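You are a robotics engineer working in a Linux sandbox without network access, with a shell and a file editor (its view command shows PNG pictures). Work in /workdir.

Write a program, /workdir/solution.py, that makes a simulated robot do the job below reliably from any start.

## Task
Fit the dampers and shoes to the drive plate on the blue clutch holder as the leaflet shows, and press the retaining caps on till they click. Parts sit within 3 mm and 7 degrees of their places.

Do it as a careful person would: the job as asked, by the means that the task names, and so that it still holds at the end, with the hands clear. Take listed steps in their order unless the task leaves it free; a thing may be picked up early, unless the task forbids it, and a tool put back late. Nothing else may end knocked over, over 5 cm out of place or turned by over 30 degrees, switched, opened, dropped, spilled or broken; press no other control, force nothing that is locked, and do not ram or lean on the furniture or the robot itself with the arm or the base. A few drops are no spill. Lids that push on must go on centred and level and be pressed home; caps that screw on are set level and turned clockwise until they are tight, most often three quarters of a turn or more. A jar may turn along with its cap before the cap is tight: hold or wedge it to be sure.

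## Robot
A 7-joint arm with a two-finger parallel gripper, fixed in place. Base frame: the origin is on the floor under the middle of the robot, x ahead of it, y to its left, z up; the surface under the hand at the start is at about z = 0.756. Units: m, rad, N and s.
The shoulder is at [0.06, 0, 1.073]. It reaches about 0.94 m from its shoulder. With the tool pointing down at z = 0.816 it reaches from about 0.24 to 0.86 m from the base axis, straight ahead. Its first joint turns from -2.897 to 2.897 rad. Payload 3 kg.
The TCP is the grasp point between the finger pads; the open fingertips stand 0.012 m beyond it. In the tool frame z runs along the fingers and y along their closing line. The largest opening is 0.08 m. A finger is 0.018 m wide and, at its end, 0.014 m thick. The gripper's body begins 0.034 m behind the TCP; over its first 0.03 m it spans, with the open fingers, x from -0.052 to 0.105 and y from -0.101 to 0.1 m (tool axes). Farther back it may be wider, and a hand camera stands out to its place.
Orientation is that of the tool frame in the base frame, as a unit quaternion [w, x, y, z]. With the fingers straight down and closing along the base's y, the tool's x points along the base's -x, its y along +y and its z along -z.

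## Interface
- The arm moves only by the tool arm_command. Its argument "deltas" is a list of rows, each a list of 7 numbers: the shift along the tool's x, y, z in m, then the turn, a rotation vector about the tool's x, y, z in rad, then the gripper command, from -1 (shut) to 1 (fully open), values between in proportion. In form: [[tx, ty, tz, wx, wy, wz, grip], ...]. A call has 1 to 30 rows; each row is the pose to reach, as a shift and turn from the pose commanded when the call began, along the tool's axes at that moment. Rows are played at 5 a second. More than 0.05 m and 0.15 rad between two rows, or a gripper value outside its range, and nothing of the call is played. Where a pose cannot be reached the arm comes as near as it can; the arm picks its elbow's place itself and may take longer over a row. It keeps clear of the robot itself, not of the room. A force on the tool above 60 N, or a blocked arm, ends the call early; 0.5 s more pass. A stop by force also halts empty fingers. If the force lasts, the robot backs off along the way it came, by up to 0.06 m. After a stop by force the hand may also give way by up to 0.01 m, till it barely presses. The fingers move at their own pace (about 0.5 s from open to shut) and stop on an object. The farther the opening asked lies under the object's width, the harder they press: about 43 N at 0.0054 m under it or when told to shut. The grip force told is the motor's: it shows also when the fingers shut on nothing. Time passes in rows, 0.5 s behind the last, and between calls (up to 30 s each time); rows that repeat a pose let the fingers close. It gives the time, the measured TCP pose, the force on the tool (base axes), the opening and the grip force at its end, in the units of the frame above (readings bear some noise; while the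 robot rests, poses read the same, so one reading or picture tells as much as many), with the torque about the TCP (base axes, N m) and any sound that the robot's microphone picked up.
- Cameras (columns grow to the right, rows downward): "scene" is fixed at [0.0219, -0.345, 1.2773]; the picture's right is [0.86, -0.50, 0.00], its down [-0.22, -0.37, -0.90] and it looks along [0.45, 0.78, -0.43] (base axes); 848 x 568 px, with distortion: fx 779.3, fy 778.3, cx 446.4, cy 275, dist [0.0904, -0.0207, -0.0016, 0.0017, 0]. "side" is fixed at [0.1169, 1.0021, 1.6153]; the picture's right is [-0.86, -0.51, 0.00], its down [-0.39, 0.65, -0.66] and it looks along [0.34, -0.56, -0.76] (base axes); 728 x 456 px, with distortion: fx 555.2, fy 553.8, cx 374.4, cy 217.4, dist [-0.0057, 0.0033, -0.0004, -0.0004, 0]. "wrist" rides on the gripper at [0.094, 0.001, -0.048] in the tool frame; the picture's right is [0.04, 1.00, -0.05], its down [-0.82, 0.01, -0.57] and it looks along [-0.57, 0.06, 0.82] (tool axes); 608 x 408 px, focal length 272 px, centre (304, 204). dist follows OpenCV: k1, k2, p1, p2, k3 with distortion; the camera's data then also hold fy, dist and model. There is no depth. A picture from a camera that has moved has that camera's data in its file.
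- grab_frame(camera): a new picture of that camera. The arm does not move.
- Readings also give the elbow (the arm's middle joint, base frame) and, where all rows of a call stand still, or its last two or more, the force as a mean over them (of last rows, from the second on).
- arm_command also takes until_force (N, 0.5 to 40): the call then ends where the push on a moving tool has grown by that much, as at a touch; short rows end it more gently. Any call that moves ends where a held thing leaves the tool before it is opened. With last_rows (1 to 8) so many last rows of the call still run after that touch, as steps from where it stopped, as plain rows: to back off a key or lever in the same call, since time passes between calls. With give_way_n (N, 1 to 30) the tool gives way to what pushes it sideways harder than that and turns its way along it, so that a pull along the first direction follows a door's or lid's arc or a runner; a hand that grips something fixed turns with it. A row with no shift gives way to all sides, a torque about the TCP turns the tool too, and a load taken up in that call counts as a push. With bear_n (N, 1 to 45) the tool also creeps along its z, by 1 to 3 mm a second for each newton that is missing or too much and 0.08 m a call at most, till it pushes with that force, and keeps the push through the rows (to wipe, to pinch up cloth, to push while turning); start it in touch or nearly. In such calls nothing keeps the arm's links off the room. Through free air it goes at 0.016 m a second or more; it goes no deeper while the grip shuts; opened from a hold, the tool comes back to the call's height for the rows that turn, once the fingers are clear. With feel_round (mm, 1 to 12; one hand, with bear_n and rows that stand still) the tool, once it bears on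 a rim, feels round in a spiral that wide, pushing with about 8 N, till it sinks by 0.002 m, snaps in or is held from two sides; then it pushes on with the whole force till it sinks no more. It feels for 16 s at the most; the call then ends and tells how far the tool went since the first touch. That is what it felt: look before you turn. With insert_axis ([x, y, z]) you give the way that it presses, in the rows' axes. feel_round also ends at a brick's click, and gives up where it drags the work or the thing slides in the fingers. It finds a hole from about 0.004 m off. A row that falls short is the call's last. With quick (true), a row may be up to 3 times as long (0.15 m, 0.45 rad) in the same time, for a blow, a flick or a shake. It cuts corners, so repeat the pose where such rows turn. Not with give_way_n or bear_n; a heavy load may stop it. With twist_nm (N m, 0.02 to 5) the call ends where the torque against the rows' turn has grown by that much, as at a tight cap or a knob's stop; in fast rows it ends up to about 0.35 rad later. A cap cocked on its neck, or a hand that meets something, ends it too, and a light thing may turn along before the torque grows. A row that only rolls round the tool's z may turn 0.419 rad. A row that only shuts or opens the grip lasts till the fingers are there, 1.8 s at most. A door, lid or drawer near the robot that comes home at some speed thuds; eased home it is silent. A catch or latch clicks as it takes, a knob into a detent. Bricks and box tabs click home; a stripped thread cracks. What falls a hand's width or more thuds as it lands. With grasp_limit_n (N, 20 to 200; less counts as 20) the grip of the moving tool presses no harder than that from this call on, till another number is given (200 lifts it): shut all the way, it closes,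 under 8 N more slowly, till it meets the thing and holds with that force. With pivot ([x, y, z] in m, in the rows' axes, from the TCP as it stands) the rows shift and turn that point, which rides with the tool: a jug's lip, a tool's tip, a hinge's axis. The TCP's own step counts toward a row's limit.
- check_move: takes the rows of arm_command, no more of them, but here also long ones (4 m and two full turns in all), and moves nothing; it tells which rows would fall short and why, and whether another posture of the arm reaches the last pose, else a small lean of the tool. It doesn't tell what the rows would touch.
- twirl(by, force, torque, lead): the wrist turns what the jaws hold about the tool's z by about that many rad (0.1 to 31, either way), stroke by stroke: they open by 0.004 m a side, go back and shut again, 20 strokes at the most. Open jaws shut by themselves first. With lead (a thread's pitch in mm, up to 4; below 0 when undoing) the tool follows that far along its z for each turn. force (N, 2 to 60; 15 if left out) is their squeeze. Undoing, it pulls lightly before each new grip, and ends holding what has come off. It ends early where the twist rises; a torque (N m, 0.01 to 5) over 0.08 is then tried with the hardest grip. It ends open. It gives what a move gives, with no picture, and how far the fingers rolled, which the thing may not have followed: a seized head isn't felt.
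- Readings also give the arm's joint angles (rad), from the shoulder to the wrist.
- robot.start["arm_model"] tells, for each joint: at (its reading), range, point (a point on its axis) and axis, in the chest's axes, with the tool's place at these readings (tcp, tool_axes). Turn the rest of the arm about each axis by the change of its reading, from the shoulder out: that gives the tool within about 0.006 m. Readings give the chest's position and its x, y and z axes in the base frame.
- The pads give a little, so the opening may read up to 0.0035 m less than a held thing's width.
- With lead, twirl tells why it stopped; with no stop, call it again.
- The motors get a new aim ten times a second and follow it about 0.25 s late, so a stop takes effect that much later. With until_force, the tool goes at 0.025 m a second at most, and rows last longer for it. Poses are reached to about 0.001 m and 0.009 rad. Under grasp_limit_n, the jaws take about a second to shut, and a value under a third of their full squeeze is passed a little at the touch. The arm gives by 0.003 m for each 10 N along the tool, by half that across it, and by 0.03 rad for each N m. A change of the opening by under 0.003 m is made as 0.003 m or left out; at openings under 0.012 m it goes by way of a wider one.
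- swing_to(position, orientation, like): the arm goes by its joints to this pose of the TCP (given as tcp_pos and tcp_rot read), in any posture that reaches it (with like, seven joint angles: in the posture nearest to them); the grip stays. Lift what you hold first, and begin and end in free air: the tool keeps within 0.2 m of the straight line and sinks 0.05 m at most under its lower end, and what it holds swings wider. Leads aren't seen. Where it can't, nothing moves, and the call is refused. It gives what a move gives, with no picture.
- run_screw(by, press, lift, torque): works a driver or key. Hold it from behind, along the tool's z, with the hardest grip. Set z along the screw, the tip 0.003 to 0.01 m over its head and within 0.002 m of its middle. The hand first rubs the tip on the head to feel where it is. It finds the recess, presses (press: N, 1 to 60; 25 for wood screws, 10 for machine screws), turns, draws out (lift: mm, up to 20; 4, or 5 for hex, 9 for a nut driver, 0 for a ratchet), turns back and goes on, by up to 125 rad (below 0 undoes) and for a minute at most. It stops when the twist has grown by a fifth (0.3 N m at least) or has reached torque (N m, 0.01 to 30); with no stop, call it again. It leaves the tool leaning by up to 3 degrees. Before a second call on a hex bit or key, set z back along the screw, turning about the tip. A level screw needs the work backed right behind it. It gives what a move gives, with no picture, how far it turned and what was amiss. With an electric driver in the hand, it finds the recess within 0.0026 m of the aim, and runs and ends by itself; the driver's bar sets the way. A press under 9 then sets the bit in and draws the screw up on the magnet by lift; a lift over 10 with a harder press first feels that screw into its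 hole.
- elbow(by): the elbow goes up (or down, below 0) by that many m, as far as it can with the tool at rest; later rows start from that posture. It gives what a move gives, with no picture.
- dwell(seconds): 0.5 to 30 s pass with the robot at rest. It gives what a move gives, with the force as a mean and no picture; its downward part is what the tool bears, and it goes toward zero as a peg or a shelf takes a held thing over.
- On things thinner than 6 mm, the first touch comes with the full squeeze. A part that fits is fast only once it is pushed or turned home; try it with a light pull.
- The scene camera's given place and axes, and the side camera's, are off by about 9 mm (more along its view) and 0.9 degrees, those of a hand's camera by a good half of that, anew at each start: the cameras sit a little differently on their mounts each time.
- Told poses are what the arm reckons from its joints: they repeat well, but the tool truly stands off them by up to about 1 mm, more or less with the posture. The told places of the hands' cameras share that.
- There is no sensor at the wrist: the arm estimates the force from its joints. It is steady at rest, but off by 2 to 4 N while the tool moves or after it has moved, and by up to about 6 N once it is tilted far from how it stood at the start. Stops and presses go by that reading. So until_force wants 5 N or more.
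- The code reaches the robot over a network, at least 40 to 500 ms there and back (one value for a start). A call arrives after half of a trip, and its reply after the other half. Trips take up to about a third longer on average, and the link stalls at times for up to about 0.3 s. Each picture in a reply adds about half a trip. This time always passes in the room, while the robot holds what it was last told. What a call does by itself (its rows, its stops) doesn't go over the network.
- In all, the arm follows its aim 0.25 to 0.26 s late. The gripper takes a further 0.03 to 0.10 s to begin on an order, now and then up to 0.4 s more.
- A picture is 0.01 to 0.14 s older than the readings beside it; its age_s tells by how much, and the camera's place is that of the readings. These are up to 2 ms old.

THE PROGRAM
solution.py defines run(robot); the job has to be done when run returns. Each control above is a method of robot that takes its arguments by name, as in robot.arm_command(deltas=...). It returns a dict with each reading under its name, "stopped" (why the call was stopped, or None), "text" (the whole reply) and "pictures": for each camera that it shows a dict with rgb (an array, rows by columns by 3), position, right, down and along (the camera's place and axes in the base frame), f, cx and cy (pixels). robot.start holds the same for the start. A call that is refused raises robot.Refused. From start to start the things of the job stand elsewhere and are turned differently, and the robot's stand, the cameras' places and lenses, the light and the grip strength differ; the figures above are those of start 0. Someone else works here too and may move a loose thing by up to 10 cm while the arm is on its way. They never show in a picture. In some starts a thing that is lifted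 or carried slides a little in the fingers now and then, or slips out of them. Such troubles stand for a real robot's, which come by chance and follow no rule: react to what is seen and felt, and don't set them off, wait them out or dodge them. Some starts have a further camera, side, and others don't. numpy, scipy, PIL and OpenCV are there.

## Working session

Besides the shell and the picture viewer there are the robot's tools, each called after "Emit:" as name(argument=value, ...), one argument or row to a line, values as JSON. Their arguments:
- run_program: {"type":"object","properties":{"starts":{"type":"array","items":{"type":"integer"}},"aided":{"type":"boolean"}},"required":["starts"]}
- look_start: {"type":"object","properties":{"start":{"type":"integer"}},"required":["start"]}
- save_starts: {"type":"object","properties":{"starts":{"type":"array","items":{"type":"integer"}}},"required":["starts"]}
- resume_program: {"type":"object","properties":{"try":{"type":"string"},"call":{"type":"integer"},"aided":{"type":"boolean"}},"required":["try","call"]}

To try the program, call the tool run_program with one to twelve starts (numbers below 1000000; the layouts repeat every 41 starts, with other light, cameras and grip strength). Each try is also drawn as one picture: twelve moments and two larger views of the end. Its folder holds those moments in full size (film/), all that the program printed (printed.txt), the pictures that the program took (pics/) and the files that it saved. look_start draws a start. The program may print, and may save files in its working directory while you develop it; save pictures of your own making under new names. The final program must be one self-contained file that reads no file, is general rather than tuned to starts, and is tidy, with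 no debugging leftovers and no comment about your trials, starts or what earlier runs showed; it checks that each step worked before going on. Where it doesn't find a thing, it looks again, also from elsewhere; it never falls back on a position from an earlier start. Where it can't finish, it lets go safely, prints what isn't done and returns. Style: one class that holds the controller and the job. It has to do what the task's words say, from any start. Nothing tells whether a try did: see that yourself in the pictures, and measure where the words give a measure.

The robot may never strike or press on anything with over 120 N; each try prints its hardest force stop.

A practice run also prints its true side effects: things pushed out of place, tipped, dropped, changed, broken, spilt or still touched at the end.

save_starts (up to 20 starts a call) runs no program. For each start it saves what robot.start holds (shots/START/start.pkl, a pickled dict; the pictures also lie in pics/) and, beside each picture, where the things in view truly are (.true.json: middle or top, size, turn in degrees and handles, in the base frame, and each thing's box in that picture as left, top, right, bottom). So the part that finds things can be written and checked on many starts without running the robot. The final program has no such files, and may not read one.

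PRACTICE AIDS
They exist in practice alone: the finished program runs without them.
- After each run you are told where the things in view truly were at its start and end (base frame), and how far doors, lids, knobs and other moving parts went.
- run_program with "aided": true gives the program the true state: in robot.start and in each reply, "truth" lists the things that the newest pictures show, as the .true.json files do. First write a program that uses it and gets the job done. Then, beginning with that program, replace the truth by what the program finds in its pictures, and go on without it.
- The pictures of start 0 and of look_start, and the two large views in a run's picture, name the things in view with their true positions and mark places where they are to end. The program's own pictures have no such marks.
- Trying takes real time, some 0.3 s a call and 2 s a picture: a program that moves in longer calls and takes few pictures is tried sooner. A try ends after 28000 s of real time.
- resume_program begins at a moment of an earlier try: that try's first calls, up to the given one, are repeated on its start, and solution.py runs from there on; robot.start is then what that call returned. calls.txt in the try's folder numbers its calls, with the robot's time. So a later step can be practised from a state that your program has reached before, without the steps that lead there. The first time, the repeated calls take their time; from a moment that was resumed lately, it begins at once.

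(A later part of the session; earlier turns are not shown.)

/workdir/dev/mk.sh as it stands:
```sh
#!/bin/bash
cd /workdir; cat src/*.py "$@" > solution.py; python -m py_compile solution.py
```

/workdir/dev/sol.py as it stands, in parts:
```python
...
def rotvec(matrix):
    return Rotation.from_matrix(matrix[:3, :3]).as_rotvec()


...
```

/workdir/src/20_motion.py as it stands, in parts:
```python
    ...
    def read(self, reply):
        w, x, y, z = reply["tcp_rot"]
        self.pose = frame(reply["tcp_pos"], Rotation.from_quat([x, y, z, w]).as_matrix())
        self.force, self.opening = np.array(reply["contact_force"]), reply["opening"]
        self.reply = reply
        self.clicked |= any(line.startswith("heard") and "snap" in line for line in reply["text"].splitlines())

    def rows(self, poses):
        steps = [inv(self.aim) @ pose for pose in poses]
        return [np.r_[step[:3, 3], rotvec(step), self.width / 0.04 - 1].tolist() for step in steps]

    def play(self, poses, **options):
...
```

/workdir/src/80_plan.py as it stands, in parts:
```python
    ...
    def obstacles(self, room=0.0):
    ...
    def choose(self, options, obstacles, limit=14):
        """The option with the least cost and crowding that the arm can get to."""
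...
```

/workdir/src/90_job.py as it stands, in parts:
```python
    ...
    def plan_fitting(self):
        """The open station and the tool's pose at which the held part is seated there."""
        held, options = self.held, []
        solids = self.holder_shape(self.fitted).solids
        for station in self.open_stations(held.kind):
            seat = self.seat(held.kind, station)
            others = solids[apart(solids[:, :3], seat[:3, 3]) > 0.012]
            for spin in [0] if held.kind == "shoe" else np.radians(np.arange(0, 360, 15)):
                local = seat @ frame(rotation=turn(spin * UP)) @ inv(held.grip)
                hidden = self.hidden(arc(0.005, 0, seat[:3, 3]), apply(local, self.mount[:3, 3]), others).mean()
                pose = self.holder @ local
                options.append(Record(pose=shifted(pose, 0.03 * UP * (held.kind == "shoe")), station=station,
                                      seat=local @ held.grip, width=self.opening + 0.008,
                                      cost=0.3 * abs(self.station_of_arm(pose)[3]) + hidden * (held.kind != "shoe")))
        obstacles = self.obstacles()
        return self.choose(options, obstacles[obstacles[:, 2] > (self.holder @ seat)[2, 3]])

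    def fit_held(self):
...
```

View /workdir/runs/014_start0/tiles.png

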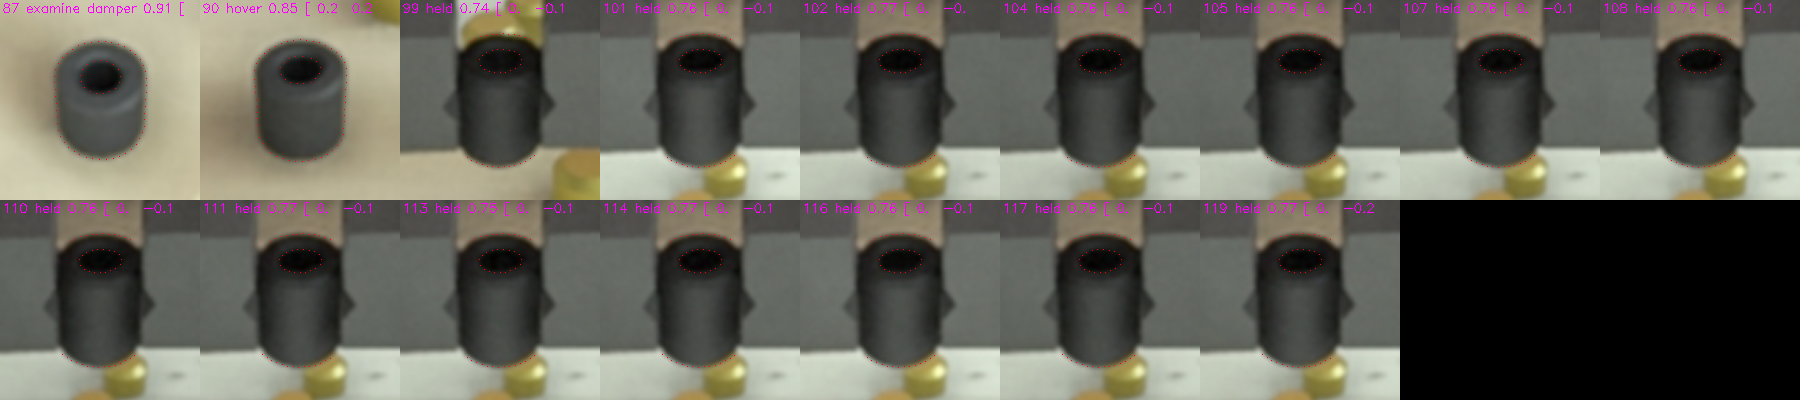

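```bash
cd /workdir && python - <<'EOF'
p='src/20_motion.py'; s=open(p).read()
s=s.replace('''        steps = [inv(self.aim) @ pose for pose in poses]
        return [np.r_[step[:3, 3], rotvec(step), self.width / 0.04 - 1].tolist() for step in steps]
''','''        rows, turned = [], np.zeros(3)
        for step in inv(self.aim) @ poses:
            short = rotvec(step)
            turned = short if norm(short - turned) < np.pi else short * (1 - 2 * np.pi / norm(short))
            rows.append(np.r_[step[:3, 3], turned, self.width / 0.04 - 1].tolist())
        return rows
''')
open(p,'w').write(s)
p='src/90_job.py'; s=open(p).read()
s=s.replace('''        obstacles = self.obstacles()
        return self.choose(options, obstacles[obstacles[:, 2] > (self.holder @ seat)[2, 3]])
''','''        obstacles = self.obstacles()
        return self.choose(options, obstacles[obstacles[:, 2] > (self.holder @ seat)[2, 3] + 0.007])
''')
open(p,'w').write(s)
EOF
dev/mk.sh dev/dbg.py
```

```text
(no output)
```

Emit:
run_program(
  starts=[0,4],
  aided=true,
)

```text
start 0: the program ran to its end; ended at 755 s after 498 calls; force stops 0; side effects: none; picture: runs/015_start0/film.png
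truly, at the start (base frame, m): clutch holder middle [0.424, 0.302, 0.788], turned -172.0 degrees; rubber damper middle [0.434, 0.124, 0.773], turned 129.0 degrees; clutch shoe middle [0.34, 0.517, 0.774], turned -133.0 degrees; rubber damper middle [0.403, 0.172, 0.773], turned -38.0 degrees; clutch shoe middle [0.428, 0.512, 0.774], turned -25.0 degrees; rubber damper middle [0.477, 0.105, 0.773], turned 145.0 degrees; clutch shoe middle [0.548, 0.45, 0.764], turned -46.0 degrees; retaining cap middle [0.511, 0.096, 0.772], turned 33.0 degrees; retaining cap middle [0.557, 0.128, 0.772], turned -115.0 degrees; retaining cap middle [0.592, 0.127, 0.762], turned -138.0 degrees; damper board middle [0.483, 0.151, 0.762], turned -77.0 degrees; broken clip middle [0.603, 0.35, 0.758], turned -93.0 degrees
truly, at the end (base frame, m): clutch holder middle [0.419, 0.291, 0.788], turned -179.0 degrees; rubber damper middle [0.456, 0.28, 0.8], turned 46.0 degrees; clutch shoe middle [0.429, 0.323, 0.801], turned 30.0 degrees; rubber damper middle [0.41, 0.33, 0.8], turned -6.0 degrees; clutch shoe middle [0.441, 0.267, 0.801], turned -90.0 degrees; rubber damper middle [0.39, 0.264, 0.8], turned 141.0 degrees; clutch shoe middle [0.386, 0.283, 0.801], turned 150.0 degrees; retaining cap middle [0.419, 0.249, 0.814], turned 50.0 degrees; retaining cap middle [0.455, 0.313, 0.814], turned -97.0 degrees; retaining cap middle [0.381, 0.311, 0.814], turned -108.0 degrees; broken clip middle [0.603, 0.35, 0.758], turned -93.0 degrees; damper board middle [0.483, 0.151, 0.762], turned -77.0 degrees; shoe board middle [0.416, 0.51, 0.762], turned -84.0 degrees; hand file middle [0.815, 0.245, 0.761], turned -42.0 degrees; snap ring middle [0.828, 0.359, 0.8], turned -29.0 degrees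; ring gear middle [0.828, 0.359, 0.79], turned -29.0 degrees
Trying again: the holder could not be measured.
Trying again: the holder had been moved.
fitted 9

start 4: the program ran to its end; ended at 1041 s after 698 calls; force stops 0; side effects: cl cap2 on the floor; picture: runs/015_start4/film.png
truly, at the start (base frame, m): clutch holder middle [0.246, 0.446, 0.788], turned 179.0 degrees; rubber damper middle [0.418, 0.395, 0.761], turned 85.0 degrees; clutch shoe middle [0.219, 0.708, 0.773], turned 133.0 degrees; rubber damper middle [0.37, 0.222, 0.771], turned -101.0 degrees; clutch shoe middle [0.14, 0.626, 0.773], turned -62.0 degrees; rubber damper middle [0.391, 0.272, 0.771], turned 179.0 degrees; clutch shoe middle [0.231, 0.64, 0.773], turned 41.0 degrees; retaining cap middle [0.282, 0.337, 0.76], turned 11.0 degrees; retaining cap middle [0.335, 0.264, 0.77], turned -72.0 degrees; retaining cap middle [0.389, 0.35, 0.77], turned 40.0 degrees; damper board middle [0.369, 0.293, 0.76], turned -49.0 degrees; broken clip middle [0.472, 0.511, 0.756], turned -11.0 degrees; shoe board middle [0.141, 0.65, 0.76], turned -59.0 degrees
truly, at the end (base frame, m): clutch holder middle [0.244, 0.449, 0.788], turned 175.0 degrees; rubber damper middle [0.21, 0.424, 0.801], turned 48.0 degrees; clutch shoe middle [0.257, 0.483, 0.802], turned 24.0 degrees; rubber damper middle [0.238, 0.491, 0.801], turned -68.0 degrees; clutch shoe middle [0.265, 0.421, 0.802], turned -95.0 degrees; rubber damper middle [0.283, 0.433, 0.801], turned -102.0 degrees; clutch shoe middle [0.208, 0.445, 0.802], turned 144.0 degrees; retaining cap middle [0.282, 0.337, 0.76], turned 11.0 degrees; retaining cap middle [0.206, 0.475, 0.817], turned -47.0 degrees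; retaining cap middle [-0.503, 0.6, 0.0], turned 110.0 degrees; damper board middle [0.369, 0.293, 0.76], turned -49.0 degrees; broken clip middle [0.472, 0.511, 0.756], turned -11.0 degrees; shoe board middle [0.141, 0.65, 0.76], turned -59.0 degrees; hand file middle [0.625, 0.578, 0.759], turned -17.0 degrees; rag middle [0.7, 0.31, 0.773], its own corners [[0.689, 0.316, 0.764], [0.73, 0.314, 0.755], [0.817, 0.42, 0.756], [0.6, 0.334, 0.76]], 45% lying open
Trying again: the arm fell short (stopped in row 5: the held thing left the tool; the commanded pose is now the measured one).
Trying again: there is no room or reach for the hand.
Trying again: the cap is no longer where it was.
Trying again: there is no room or reach for the hand.
Trying again: the cap does not go onto its pin.
Trying again: the cap does not go onto its pin.
Trying again: there is no room or reach for the hand.
Trying again: there is no room or reach for the hand.
Trying again: there is no room or reach for the hand.
Trying again: there is no room or reach for the hand.
Trying again: there is no room or reach for the hand.
Trying again: there is no room or reach for the hand.
fitted 7
```

```bash
cd /workdir; grep -v " list " runs/015_start0/notes.txt | cut -c1-150
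```

```text
   chk every row is in reach
60 holder 0.77 0.99
60 map 
86 examine damper 0.90 [0.477 0.104 0.773] 0.00
86 grasp 0.00 0.00 [1. 0. 0.] True
89 hover 0.85 [ 0.1  0.3 -0. ]
95 grip 11.20 12.63 [-0.1  0.4  0.1]
98 held 0.75 [ 0.  -0.1  8. ] [-0.  -0.4  8.2] [ 0.  0. -0.]
102 held 0.69 [ 0.  -0.   8.1] [ 0.  -0.1  8. ] [-0.  0. -0.]
102 track 0.81 0.75 [ 0.2  0.  -0. ]
104 held 0.65 [ 0. -0.  8.] [ 0.  -0.   8.1] [-0. -0.  0.]
104 track 0.73 0.62 [0.3 0.6 0. ]
109 aligned [-0.   0.   2.2]
111 lowered True [-0.1 -0.4 -0.2] 11.44 [-1.3  0.1  1.6]
116 track 0.78 0.73 [-0.3 -0.6 -0. ]
116 seated damper 0.42 [ 0.  -0.  -0.8]
124 examine damper 0.90 [0.403 0.171 0.773] 0.00
124 grasp 0.01 0.01 [3.5 0.  0. ] True
127 hover 0.85 [-0.2  0.  -0. ]
133 grip 10.90 12.63 [-0.1 -0.1  0.2]
136 held 0.74 [-0.   0.1  8.3] [-0.1  0.1  8.3] [ 0.  0. -0.]
140 held 0.73 [-0.2  0.1  8.4] [-0.   0.1  8.3] [ 0. -0. -0.]
140 track 0.79 0.72 [0.2 0.3 0. ]
142 held 0.70 [-0.1  0.   8.4] [-0.2  0.1  8.4] [-0.  0.  0.]
142 track 0.74 0.70 [0.2 0.2 0. ]
147 aligned [ 0.  -1.   1.2]
148 lowered False [ 0.3 -0.7 11.3] 11.44 [ 0.   0.6 -0.3]
150 lowered False [ 0.1 -0.5  0.2] 11.44 [-0.1 -0.1  0.2]
151 lowered True [ 0.1 -0.5  0.2] 11.44 [-0.2 -0.2 -0.1]
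157 track 0.78 0.67 [-0.2 -0.2 -0. ]
157 seated damper 0.51 [ 0.  -0.  -0.5]
165 examine damper 0.09 [0.424 0.115 0.765] 117.33
216 examine damper 0.91 [0.462 0.174 0.773] 0.00
216 grasp 0.06 0.06 [21.6  0.   0. ] True
218 hover 0.85 [-0.1  0.1 -0. ]
224 grip 11.20 12.63 [ 0.2  0.3 -0.3]
227 held 0.77 [-0.   0.   7.7] [ 0.4 -0.1  7.7] [-0. -0. -0.]
233 held 0.67 [-0.2 -0.2  7.8] [-0.   0.   7.7] [ 0. -0. -0.]
233 track 0.75 0.64 [ 0.1 -0.4  0. ]
235 held 0.74 [-0.2 -0.3  7.7] [-0.2 -0.2  7.8] [ 0. -0.  0.]
235 track 0.74 0.66 [-0.2  0.1  0. ]
240 aligned [-0.148  0.424  0.799]
242 lowered True [ 0.4 -0.2  0.3] 11.44 [ 0.7 -0.3 -0.7]
249 track 0.78 0.72 [ 0.1 -0.2 -0. ]
249 seated damper 0.58 [ 0.  -0.  -0.4]
257 examine shoe 0.79 [0.431 0.513 0.774] 0.27
257 grasp 0.28 7.70 [37.4  0.3  0.1] True
260 hover 0.79 [ 0.3 -0.1 -0. ]
265 grip 26.60 26.97 [ 0.3 -0.1 -0.3]
268 held 0.85 [-10.5   6.1  12.7] [-10.1   6.4  12.6] [ 0.2 -0.2 -1. ]
273 held 0.84 [-10.1   6.1  12.5] [-10.5   6.1  12.7] [ 0.3  0.1 -0.1]
273 track 0.76 0.72 [ 0.2 -0.2  0. ]
274 held 0.78 [-9.7  6.1 12.3] [-10.1   6.1  12.5] [-0.2  0.2  0. ]
274 track 0.73 0.68 [0.1 0.2 0. ]
280 aligned [ 0.1 -0.5  1.7]
283 lowered True [-0.6  0.1  1.1] 22.59 [-0.5 -1.3  2.3]
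288 track 0.76 0.63 [-0.2  0.7 -0. ]
288 seated shoe 0.72 [ 0.1 -0.3  0.6]
296 examine shoe 0.83 [0.551 0.45  0.763] 0.41
296 grasp 4.53 10.73 [ 28.9 -29.9   6.4] False
300 hover 0.72 [-0.1  0.5  0. ]
305 grip 26.90 26.97 [0.5 0.7 2.3]
308 set down 0.80 0.80 [0.519 0.025 0.781] [  0.7 -28.6  -0. ]
327 examine shoe 0.84 [0.533 0.033 0.763] 0.64
327 grasp 0.00 0.00 [12.1  0.2 -0.6] True
331 hover 0.83 [-0.2  0.2 -0. ]
336 grip 26.70 26.97 [-0.  -0.   0.1]
339 held 0.86 [-0.3  4.6 13.4] [-0.1  4.7 13. ] [-0.2  0.  -0.9]
347 held 0.86 [ 0.1  4.5 13.3] [-0.3  4.6 13.4] [-0.9  0.1  0.6]
347 track 0.72 0.54 [ 0.3 -0.6  0. ]
349 held 0.92 [ 0.4  4.5 13. ] [ 0.1  4.5 13.3] [-0.1  0.  -0.2]
349 track 0.70 0.47 [ 0.2 -0.3 -0. ]
354 aligned [ 0.9 -0.2  1.5]
357 lowered False [-0.1  1.3 14.1] 22.59 [-2.7  2.5 -1. ]
358 lowered False [-0.1  1.4 14. ] 22.59 [-4.2  1.7  0.8]
367 track 0.76 0.58 [1.1 1.2 0. ]
367 seated shoe 0.74 [-0.2  0.1  0.2]
375 examine shoe 0.79 [0.34  0.513 0.774] 1.07
375 grasp 0.98 2.22 [-78.5 -20.2  -1.1] True
382 hover 0.85 [0.5 0.1 0. ]
387 grip 26.60 26.97 [-0.4 -0.6  0.4]
390 held 0.75 [-8.7  6.1 16.6] [-9.3  6.8 16.7] [-1.3  0.1 -1.6]
400 held 0.65 [-5.9  5.8 15. ] [-8.7  6.1 16.6] [-0.2  0.4 -0.2]
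400 track 0.71 0.63 [-1.7  1.  -0. ]
402 held 0.68 [-6.2  5.8 15.2] [-5.9  5.8 15. ] [ 0. -0.  0.]
402 track 0.60 0.48 [ 0.2 -0.1  0. ]
408 aligned [ 0.1 -0.2  1.1]
409 lowered False [ 0.3 -0.1 23.6] 22.59 [-0.2 -1.6  0.6]
410 held 0.66 [-9.3  6.2 16.9] [-6.2  5.8 15.2] [-0.  -0.4 -0.8]
410 track 0.61 0.52 [-0.1  0.   0. ]
416 aligned [0.2 0.5 1.7]
419 lowered True [0.6 0.1 0.5] 22.59 [-0.4 -0.3  0.7]
428 track 0.06 -0.02 [-8.4 -7.9  0. ]
460 holder 0.25 0.99
507 holder 0.31 0.99
554 holder 0.26 0.99
554 SETBACK the holder could not be measured
580 examine cap 0.80 [0.592 0.127 0.761] 0.00
580 grasp 0.00 0.00 [1.6 0.  0. ] True
583 hover 0.78 [ 0.   0.2 -0. ]
588 grip 13.20 14.80 [-0.2 -0.   0. ]
591 held 0.59 [ 0.  -0.1  9.4] [-0.2 -0.   9.1] [ 0.  0. -0.]
595 held 0.64 [-0.  -0.   9.5] [ 0.  -0.1  9.4] [-0.  0.  0.]
595 track 0.32 0.14 [-5.9 -9.7 -0. ]
627 holder 0.56 0.99
627 SETBACK the holder had been moved
640 held 0.77 [0.  0.  9.3] [-0.  -0.   9.5] [ 0. -0. -0.]
647 held 0.65 [ 0.  -0.   9.5] [0.  0.  9.3] [-0.  0.  0.]
647 track 0.78 0.54 [-1.4 -0.5 -0. ]
649 held 0.63 [ 0.1 -0.1  9.5] [ 0.  -0.   9.5] [ 0. -0. -0.]
649 track 0.73 0.52 [ 0.3  0.2 -0. ]
654 aligned [0.1 0.1 1.4]
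656 lowered False [0.2 0.  1.2] 7.79 [ 0.9 -1.1  0.6]
657 lowered True [0.3 0.1 1.1] 7.79 [ 0.6 -1.3  3.1]
659 pressed True [-1.9 -3.3  9.4] [ 0.6 -0.6  0.1] [-0.2 -0.2 -3.2]
666 track 0.79 0.52 [-0.2 -0.1 -0. ]
666 seated cap 0.78 [ 0.022 -0.03   0.769]
674 examine cap 0.80 [0.511 0.095 0.772] 0.00
674 grasp 0.01 0.01 [3.1 0.  0. ] True
677 hover 0.76 [-0.3 -0.1 -0. ]
682 grip 13.20 14.80 [-0.1  0.4  0.2]
685 held 0.64 [-0.  -0.   9.3] [ 0.1 -0.4  9.3] [-0. -0. -0.]
689 held 0.55 [-0.   0.   9.4] [-0.  -0.   9.3] [ 0. -0.  0.]
689 track 0.81 0.51 [-0.1 -0.1 -0. ]
691 held 0.63 [ 0.  -0.   9.3] [-0.   0.   9.4] [ 0. -0. -0.]
691 track 0.79 0.34 [-0.1  0.2 -0. ]
696 aligned [0.  0.3 1.2]
698 lowered False [-0.3  0.2  1.6] 7.79 [ 0.2 -1.8 -0.1]
699 lowered False [-0.2  0.2  1.6] 7.79 [ 0.4 -1.5 -0.7]
703 pressed True [-1.7 -1.6 11.8] [ 0.3 -0.6 -1.1] [-0.4 -0.2 -4.8]
709 track 0.78 0.17 [ 0.2 -0.3 -0. ]
709 seated cap 0.74 [-0.1  0.2 -1. ]
717 examine cap 0.79 [0.557 0.128 0.772] 0.00
717 grasp 0.00 0.00 [0.5 0.  0. ] True
720 hover 0.79 [-0.2  0.  -0. ]
725 grip 13.40 14.80 [0.8 0.6 0. ]
728 held 0.66 [ 0.  -0.1  9.6] [ 1.  -0.3  9.1] [-0. -0. -0.]
732 held 0.70 [-0.   0.   9.6] [ 0.  -0.1  9.6] [0. 0. 0.]
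732 track 0.70 0.25 [0.  0.2 0. ]
734 held 0.72 [ 0.  -0.   9.6] [-0.   0.   9.6] [0. 0. 0.]
734 track 0.65 0.35 [ 0.1  0.3 -0. ]
740 aligned [ 0.194 -0.259  0.963]
741 lowered True [0.4 0.  1.2] 7.79 [-0.1  0.5  1.8]
746 pressed True [-4.2 -1.4 19. ] [ 1.1 -0.  -0.5] [-0.4 -0.2 -8. ]
753 track 0.79 0.00 [-0.1  0.  -0. ]
753 seated cap 0.72 [-0.   0.1  0.1]
```

View /workdir/runs/015_start0/tiles.png

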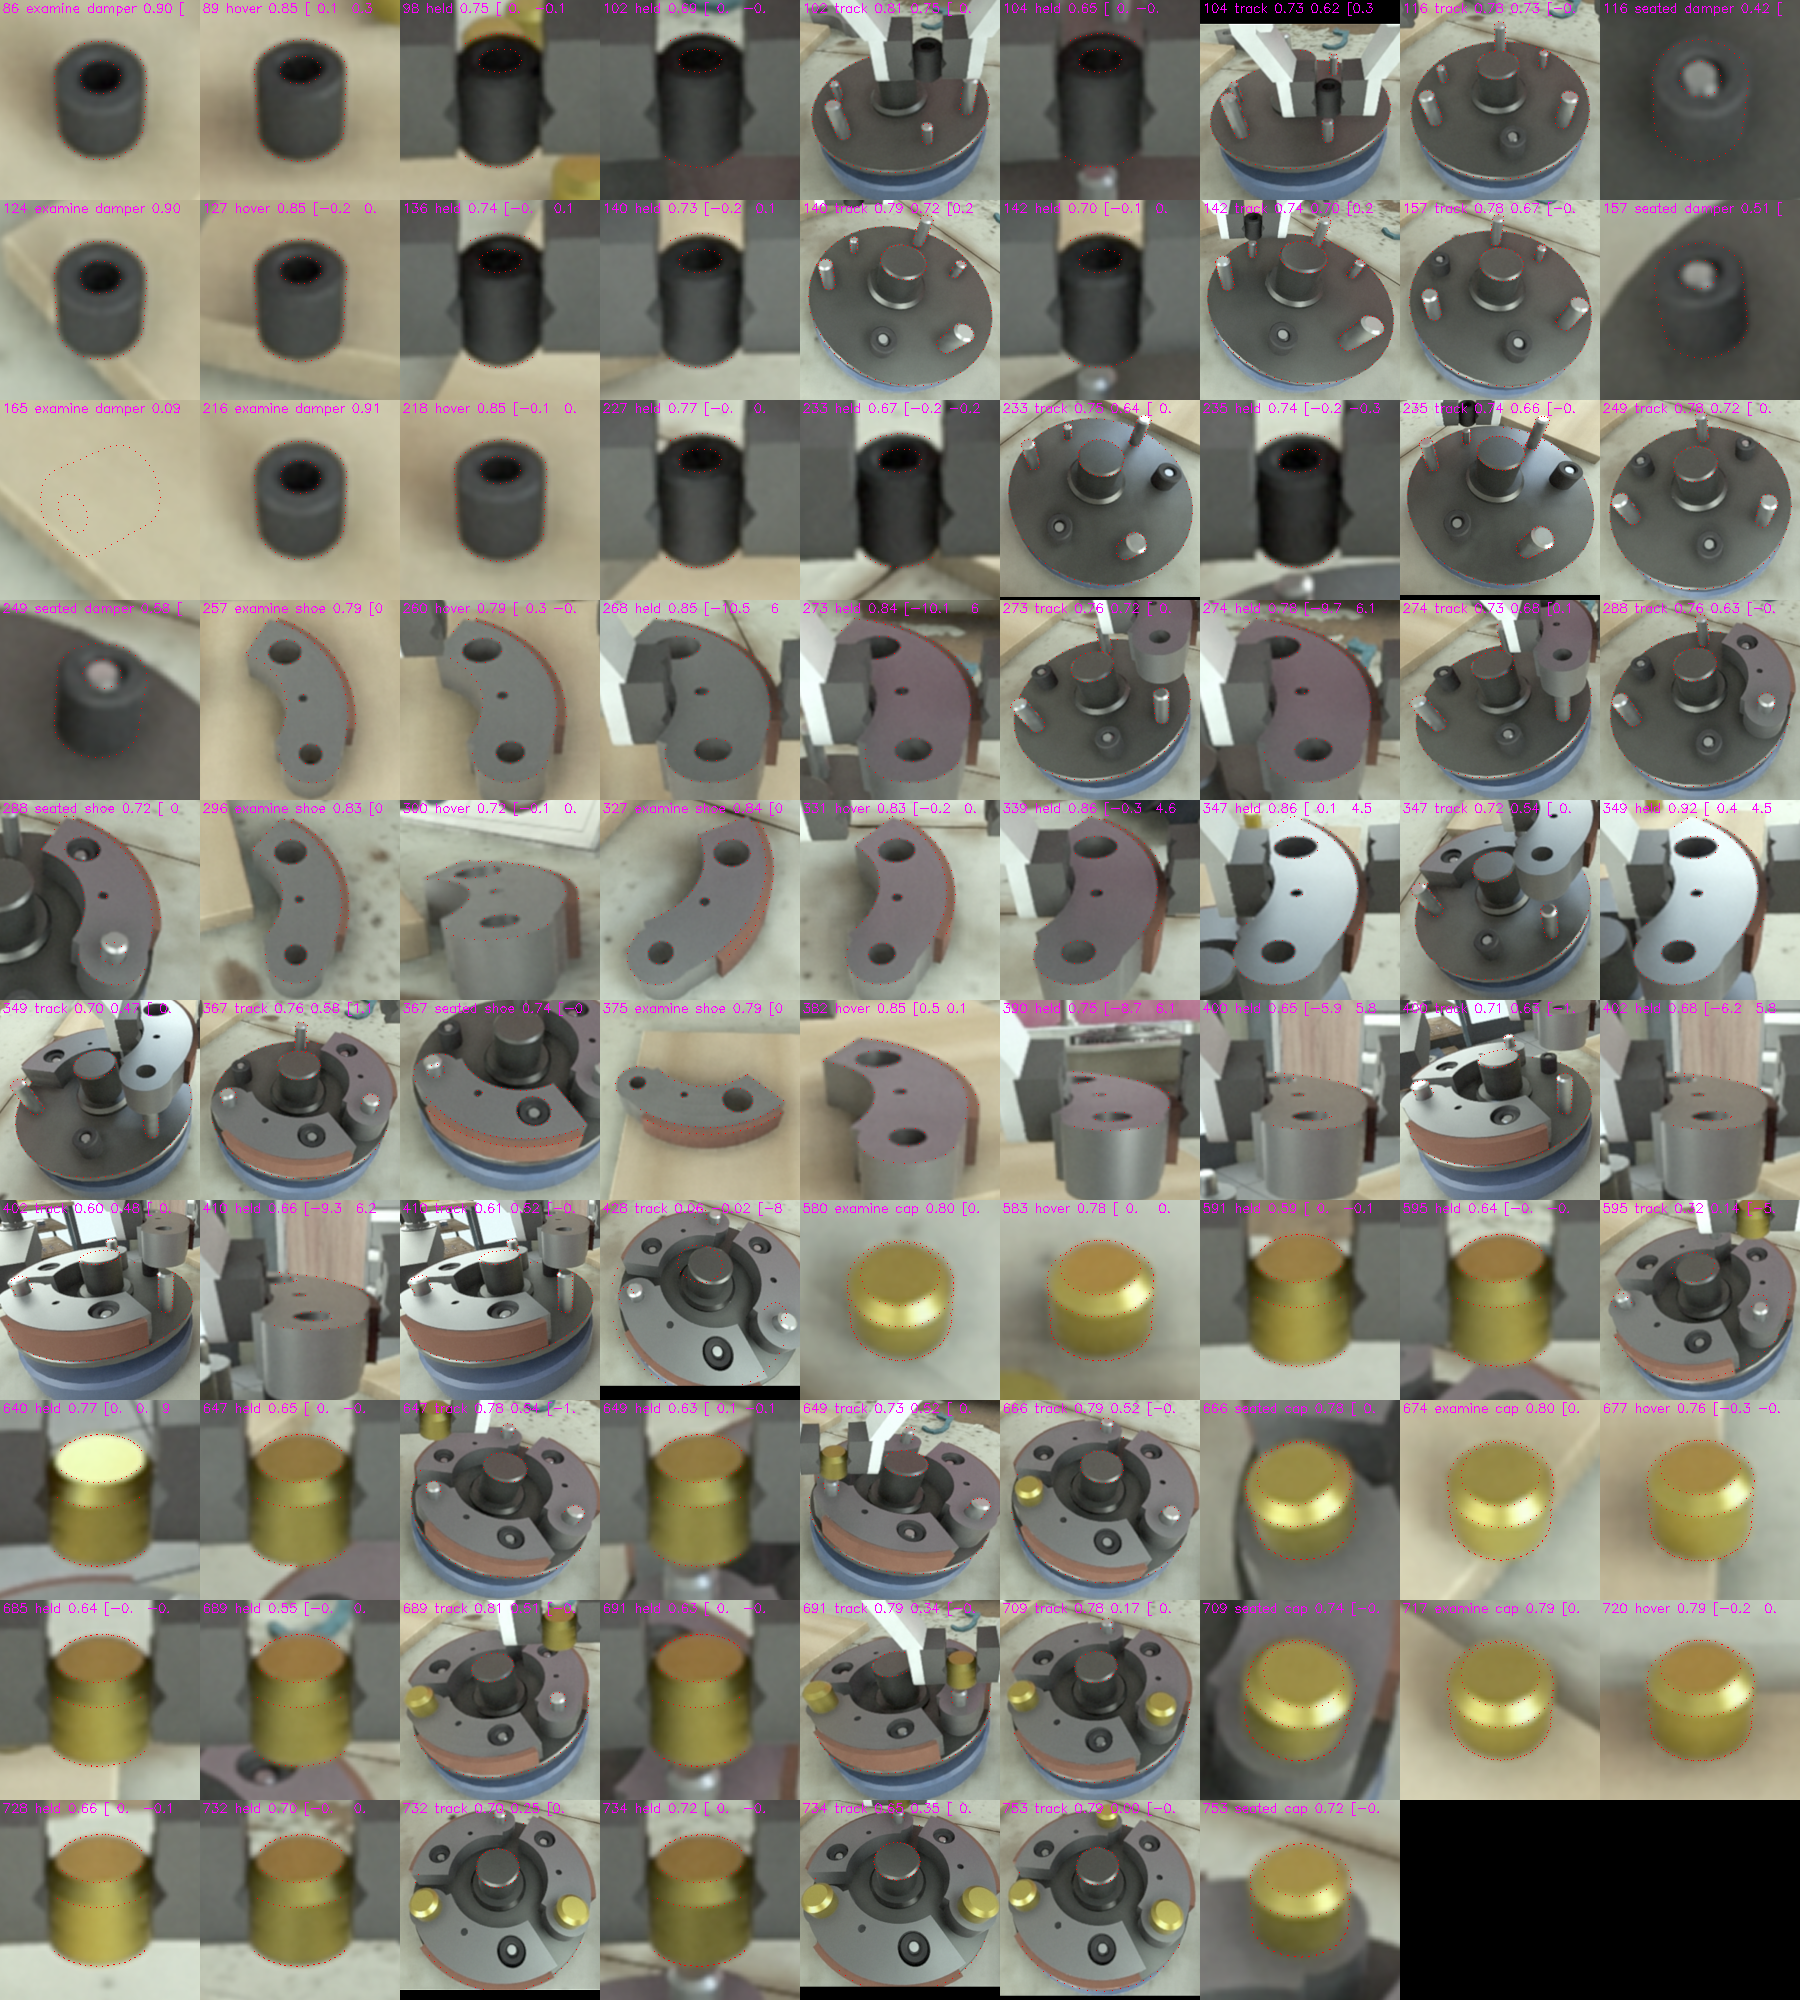

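```bash
cd /workdir && grep -v " list " runs/015_start4/notes.txt | grep -v "held\|track" | cut -c1-150; grep " list cap" runs/015_start4/notes.txt
```

```text
   chk every row is in reach
60 holder 0.75 1.06
60 map 
87 examine damper 0.88 [0.37  0.222 0.772] 0.00
87 grasp 0.00 0.00 [1.9 0.  0. ] True
89 hover 0.84 [ 0.  0. -0.]
95 grip 11.40 13.51 [0.6 0.3 0.3]
109 aligned [0.5 0.1 1.1]
111 lowered True [ 0.   0.4 -0.3] 12.24 [-0.7 -1.   0.1]
116 seated damper 0.65 [ 0.1 -0.  -0.4]
124 examine damper 0.82 [0.419 0.396 0.761] 0.00
124 grasp 0.01 0.01 [-2.8  0.   0. ] True
127 hover 0.81 [ 0.4  0.  -0. ]
133 grip 11.40 13.51 [ 0.1 -0.  -0.3]
148 aligned [-0.7  0.   1.6]
150 lowered True [ 0.1  0.  -0. ] 12.24 [-0.3  0.6 -0.2]
157 seated damper 0.43 [-0.   0.   0.4]
165 examine damper 0.88 [0.391 0.272 0.772] 0.00
165 grasp 0.01 0.01 [-1.9  0.   0. ] True
168 hover 0.84 [ 0.1 -0.1 -0. ]
174 grip 11.00 13.51 [0.1 0.3 0.2]
189 aligned [ 0.3 -0.2  2.1]
191 lowered False [ 0.4 -0.3  0.1] 12.24 [-0.6 -0.2  0. ]
192 lowered True [ 0.4 -0.3  0.1] 12.24 [-0.6  0.1 -0.2]
199 seated damper 0.70 [ 0.  -0.   0.3]
207 examine shoe 0.84 [0.144 0.625 0.773] 0.19
207 grasp 0.98 3.38 [-28.9 -20.   -0.2] True
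212 hover 0.74 [ 0.1 -0.2 -0. ]
218 grip 28.50 28.66 [-0.9  0.4  0.5]
232 aligned [-0.1  0.   1.5]
235 lowered True [-0.2 -0.7  0.3] 24.16 [-0.2  1.7 -3.6]
242 seated shoe 0.77 [ 0.2 -0.4 -0.2]
250 examine shoe 0.82 [0.215 0.708 0.773] 0.25
250 grasp 0.35 10.96 [187.3   9.9  -0.2] True
257 hover 0.85 [-0.2 -0.   0. ]
263 grip 28.60 28.66 [-0.1 -0.2  0.2]
279 aligned [ 0.7 -0.4  1.5]
282 lowered True [0.5 0.1 0.7] 24.16 [ 0.   1.4 -0.2]
290 seated shoe 0.79 [0.012 0.034 0.824]
298 examine shoe 0.81 [0.231 0.644 0.773] 0.53
298 grasp 0.98 6.66 [ 83.1 -20.3  -0.4] True
302 hover 0.78 [-0.1 -0.  -0. ]
307 grip 28.30 28.66 [0.1 0.5 0.6]
322 examine shoe 0.41 [0.297 0.831 0.774] 9.77
329 examine shoe 0.44 [0.297 0.831 0.774] 9.48
376 examine shoe 0.81 [0.242 0.623 0.771] 14.33
376 grasp 0.63 1.52 [74.  -2.9 -6.3] True
380 hover 0.83 [ 0.1 -0.1 -0. ]
385 grip 28.50 28.66 [-0.1  0.6 -0.4]
402 aligned [ 0.086 -0.011  0.811]
406 lowered True [-0.114  0.489  0.873] 24.16 [-0.5  5.  -2.7]
418 seated shoe 0.79 [-0.4 -0.1 -0.2]
426 examine cap 0.83 [0.282 0.337 0.76 ] 0.00
426 SETBACK there is no room or reach for the hand
437 examine cap 0.83 [0.389 0.35  0.77 ] 0.00
437 grasp 0.00 0.00 [-1.8  0.   0. ] True
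440 hover 0.09 [0.4 1.4 0. ]
440 SETBACK the cap is no longer where it was
450 examine cap 0.84 [0.335 0.264 0.77 ] 0.00
450 grasp 0.00 0.00 [1.2 0.  0. ] True
453 hover 0.81 [ 0.2 -0.1 -0. ]
458 grip 14.10 15.83 [-0.7  0.4  0.3]
472 aligned [ 0.1 -0.6  1.3]
474 lowered False [-0.4 -0.2  1.8] 8.34 [-1.1  0.6 -0.4]
475 lowered True [-0.3 -0.1  1.7] 8.34 [-1.4 -0.7  3.8]
479 pressed True [-2.9 -2.9 16.7] [-0.3 -1.2  0.7] [-0.3 -0.2 -6.4]
485 seated cap 0.78 [-0.  -0.  -0.1]
531 examine cap 0.83 [0.282 0.337 0.761] 0.00
531 SETBACK there is no room or reach for the hand
542 examine cap 0.83 [0.393 0.262 0.77 ] 0.00
542 grasp 0.00 0.00 [-0.7  0.   0. ] True
546 hover 0.80 [ 0.1 -0.3 -0. ]
551 grip 14.60 15.83 [0.1 0.  0.2]
565 aligned [-0.2 -0.3  2.1]
566 lowered False [-0.1  0.5  8.5] 8.34 [-0.5  0.1  1.1]
567 lowered False [-0.1  0.4  8.4] 8.34 [-0.5  0.5  0.7]
574 aligned [0.4 0.1 1.2]
575 lowered False [-0.  -0.   8.7] 8.34 [-0.5 -1.   0.6]
576 lowered False [-0.  -0.1  8.5] 8.34 [-0.4 -1.   0.5]
583 aligned [1.  0.1 1.5]
584 lowered False [ 0.9 -0.   8.4] 8.34 [-0.9 -1.2  0.2]
585 lowered False [ 0.7 -0.1  8.2] 8.34 [-1.  -0.1 -0.2]
592 aligned [-1.2  0.9  1.5]
593 lowered False [-1.4  0.1  8.1] 8.34 [-2.4 -0.4  6. ]
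595 lowered False [-1.3 -0.1  7.9] 8.34 [-0.4  2.2  0.4]
601 aligned [ 0.2 -0.8  1.2]
603 lowered False [ 0.1 -1.1  7.2] 8.34 [-2.  -0.2  4.1]
604 lowered False [ 0.1 -1.2  7.2] 8.34 [-1.   1.7  0.1]
610 aligned [ 0.  -0.   1.9]
612 lowered False [-0.3 -0.2  7.7] 8.34 [-0.6 -0.7  2.2]
613 lowered False [-0.4 -0.2  7.7] 8.34 [-1.3 -0.2  0.7]
620 aligned [-0.9 -0.7  2.1]
621 lowered False [-1.1 -0.8  7.3] 8.34 [-0.3  0.5  2.5]
622 lowered False [-1.  -1.   7.2] 8.34 [-0.8  0.8  0.6]
624 SETBACK the cap does not go onto its pin
625 set down 0.57 0.57 [0.517 0.336 0.77 ] [-0.  0.  0.]
642 examine cap 0.85 [0.516 0.337 0.76 ] 0.00
642 grasp 0.00 0.00 [1.1 0.  0. ] True
645 hover 0.81 [-0.2  0.  -0. ]
650 grip 14.60 15.83 [-0.   0.2 -0.2]
665 aligned [0.204 0.092 0.877]
667 lowered False [ 0.3 -0.4  8.1] 8.34 [-0.3 -0.4  0.1]
668 lowered False [ 0.2 -0.5  8.1] 8.34 [-0.7 -0.4  0.3]
674 aligned [-0.3  0.1  2.1]
676 lowered False [-0.2  0.1  8.5] 8.34 [-1.8  0.4  2.1]
677 lowered False [-0.2 -0.1  8.4] 8.34 [-0.7  0.7 -0.2]
684 aligned [0.9 0.  2.1]
685 lowered False [ 0.6 -0.4  8.4] 8.34 [-3.2 -2.3 10. ]
686 lowered False [ 0.5 -0.3  8.5] 8.34 [-0.5  1.5 -0.2]
693 aligned [-1.   0.5  1.3]
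694 lowered False [-1.   0.1  8.5] 8.34 [-0.6  0.5  0.7]
695 lowered False [-1.  -0.1  8.4] 8.34 [-0.3  1.2 -0.1]
702 aligned [ 0.4 -0.2  1.5]
703 lowered False [ 0.1 -0.8  8. ] 8.34 [-1.2 -0.9  0.4]
704 lowered False [ 0.1 -1.   7.9] 8.34 [-0.8 -0.5 -0.4]
711 aligned [ 0.3 -0.   1.1]
712 lowered False [ 0.2 -0.3  8.1] 8.34 [ 0.1 -0.3  0.8]
713 lowered False [ 0.1 -0.6  7.8] 8.34 [-0.4 -0.8  0.3]
720 aligned [-0.6 -0.5  1.2]
721 lowered False [-0.8 -0.2  8.1] 8.34 [-0.8  0.5  1.1]
722 lowered False [-0.7 -0.3  7.9] 8.34 [-0.3 -0.6  1.5]
724 SETBACK the cap does not go onto its pin
725 set down 0.57 0.57 [0.517 0.336 0.77 ] [-0.  0.  0.]
742 examine cap 0.13 [0.511 0.326 0.754] 86.67
793 examine cap 0.83 [0.282 0.337 0.76 ] 0.00
793 SETBACK there is no room or reach for the hand
842 examine cap 0.83 [0.282 0.337 0.76 ] 0.00
842 SETBACK there is no room or reach for the hand
891 examine cap 0.83 [0.282 0.337 0.76 ] 0.00
891 SETBACK there is no room or reach for the hand
940 examine cap 0.84 [0.282 0.337 0.761] 0.00
940 SETBACK there is no room or reach for the hand
989 examine cap 0.83 [0.282 0.337 0.76 ] 0.00
989 SETBACK there is no room or reach for the hand
1037 examine cap 0.83 [0.282 0.337 0.76 ] 0.00
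1037 SETBACK there is no room or reach for the hand
60 list cap 0.815772 0.71 [0.282 0.337 0.761] 0.00
60 list cap 0.7062545 0.62 [0.389 0.35  0.771] 0.00
60 list cap 0.6466085 0.63 [0.335 0.264 0.77 ] 0.00
60 list cap 0.33203775 0.62 [0.389 0.35  0.77 ] 0.00
60 list cap 0.25730154 0.09 [0.684 0.449 0.766] 0.00
60 list cap 0.22715685 0.18 [0.459 0.501 0.777] 0.00
361 list cap 0.8120014 0.70 [0.282 0.337 0.761] 0.00
361 list cap 0.70696723 0.65 [0.389 0.35  0.771] 0.00
361 list cap 0.65035045 0.64 [0.336 0.264 0.768] 0.00
361 list cap 0.27778578 0.62 [0.391 0.351 0.766] 0.00
361 list cap 0.27308708 0.13 [0.68  0.444 0.762] 0.00
361 list cap 0.23528793 0.19 [0.454 0.504 0.776] 0.00
514 list cap 0.8089753 0.67 [0.282 0.337 0.761] 0.00
514 list cap 0.6822475 0.65 [0.393 0.262 0.771] 0.00
514 list cap 0.2754682 0.12 [0.682 0.447 0.761] 0.00
514 list cap 0.23336688 0.25 [0.464 0.505 0.766] 0.00
777 list cap 0.80930024 0.69 [0.282 0.337 0.761] 0.00
777 list cap 0.25761366 0.11 [0.691 0.386 0.769] 0.00
777 list cap 0.25045854 0.13 [0.684 0.448 0.769] 0.00
777 list cap 0.23500492 0.20 [0.454 0.503 0.775] 0.00
825 list cap 0.8100245 0.65 [0.282 0.337 0.761] 0.00
825 list cap 0.26518592 0.13 [0.691 0.386 0.768] 0.00
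825 list cap 0.25946623 0.11 [0.684 0.447 0.767] 0.00
825 list cap 0.23066486 0.23 [0.454 0.505 0.775] 0.00
874 list cap 0.80259323 0.70 [0.282 0.337 0.761] 0.00
874 list cap 0.28137863 0.14 [0.682 0.447 0.763] 0.00
874 list cap 0.25663647 0.18 [0.696 0.39  0.761] 0.00
874 list cap 0.2312041 0.21 [0.455 0.505 0.776] 0.00
923 list cap 0.7962958 0.70 [0.282 0.337 0.761] 0.00
923 list cap 0.26850635 0.14 [0.68  0.447 0.762] 0.00
923 list cap 0.26261187 0.18 [0.695 0.389 0.762] 0.00
923 list cap 0.2308269 0.24 [0.462 0.505 0.771] 0.00
971 list cap 0.7911963 0.69 [0.282 0.337 0.761] 0.00
971 list cap 0.27674434 0.17 [0.682 0.447 0.762] 0.00
971 list cap 0.2617186 0.15 [0.691 0.386 0.768] 0.00
971 list cap 0.23851234 0.24 [0.462 0.505 0.77 ] 0.00
1021 list cap 0.79590654 0.71 [0.282 0.337 0.761] 0.00
1021 list cap 0.2807626 0.14 [0.682 0.447 0.763] 0.00
1021 list cap 0.24872509 0.17 [0.693 0.388 0.764] 0.00
1021 list cap 0.2295001 0.20 [0.459 0.505 0.771] 0.00
```

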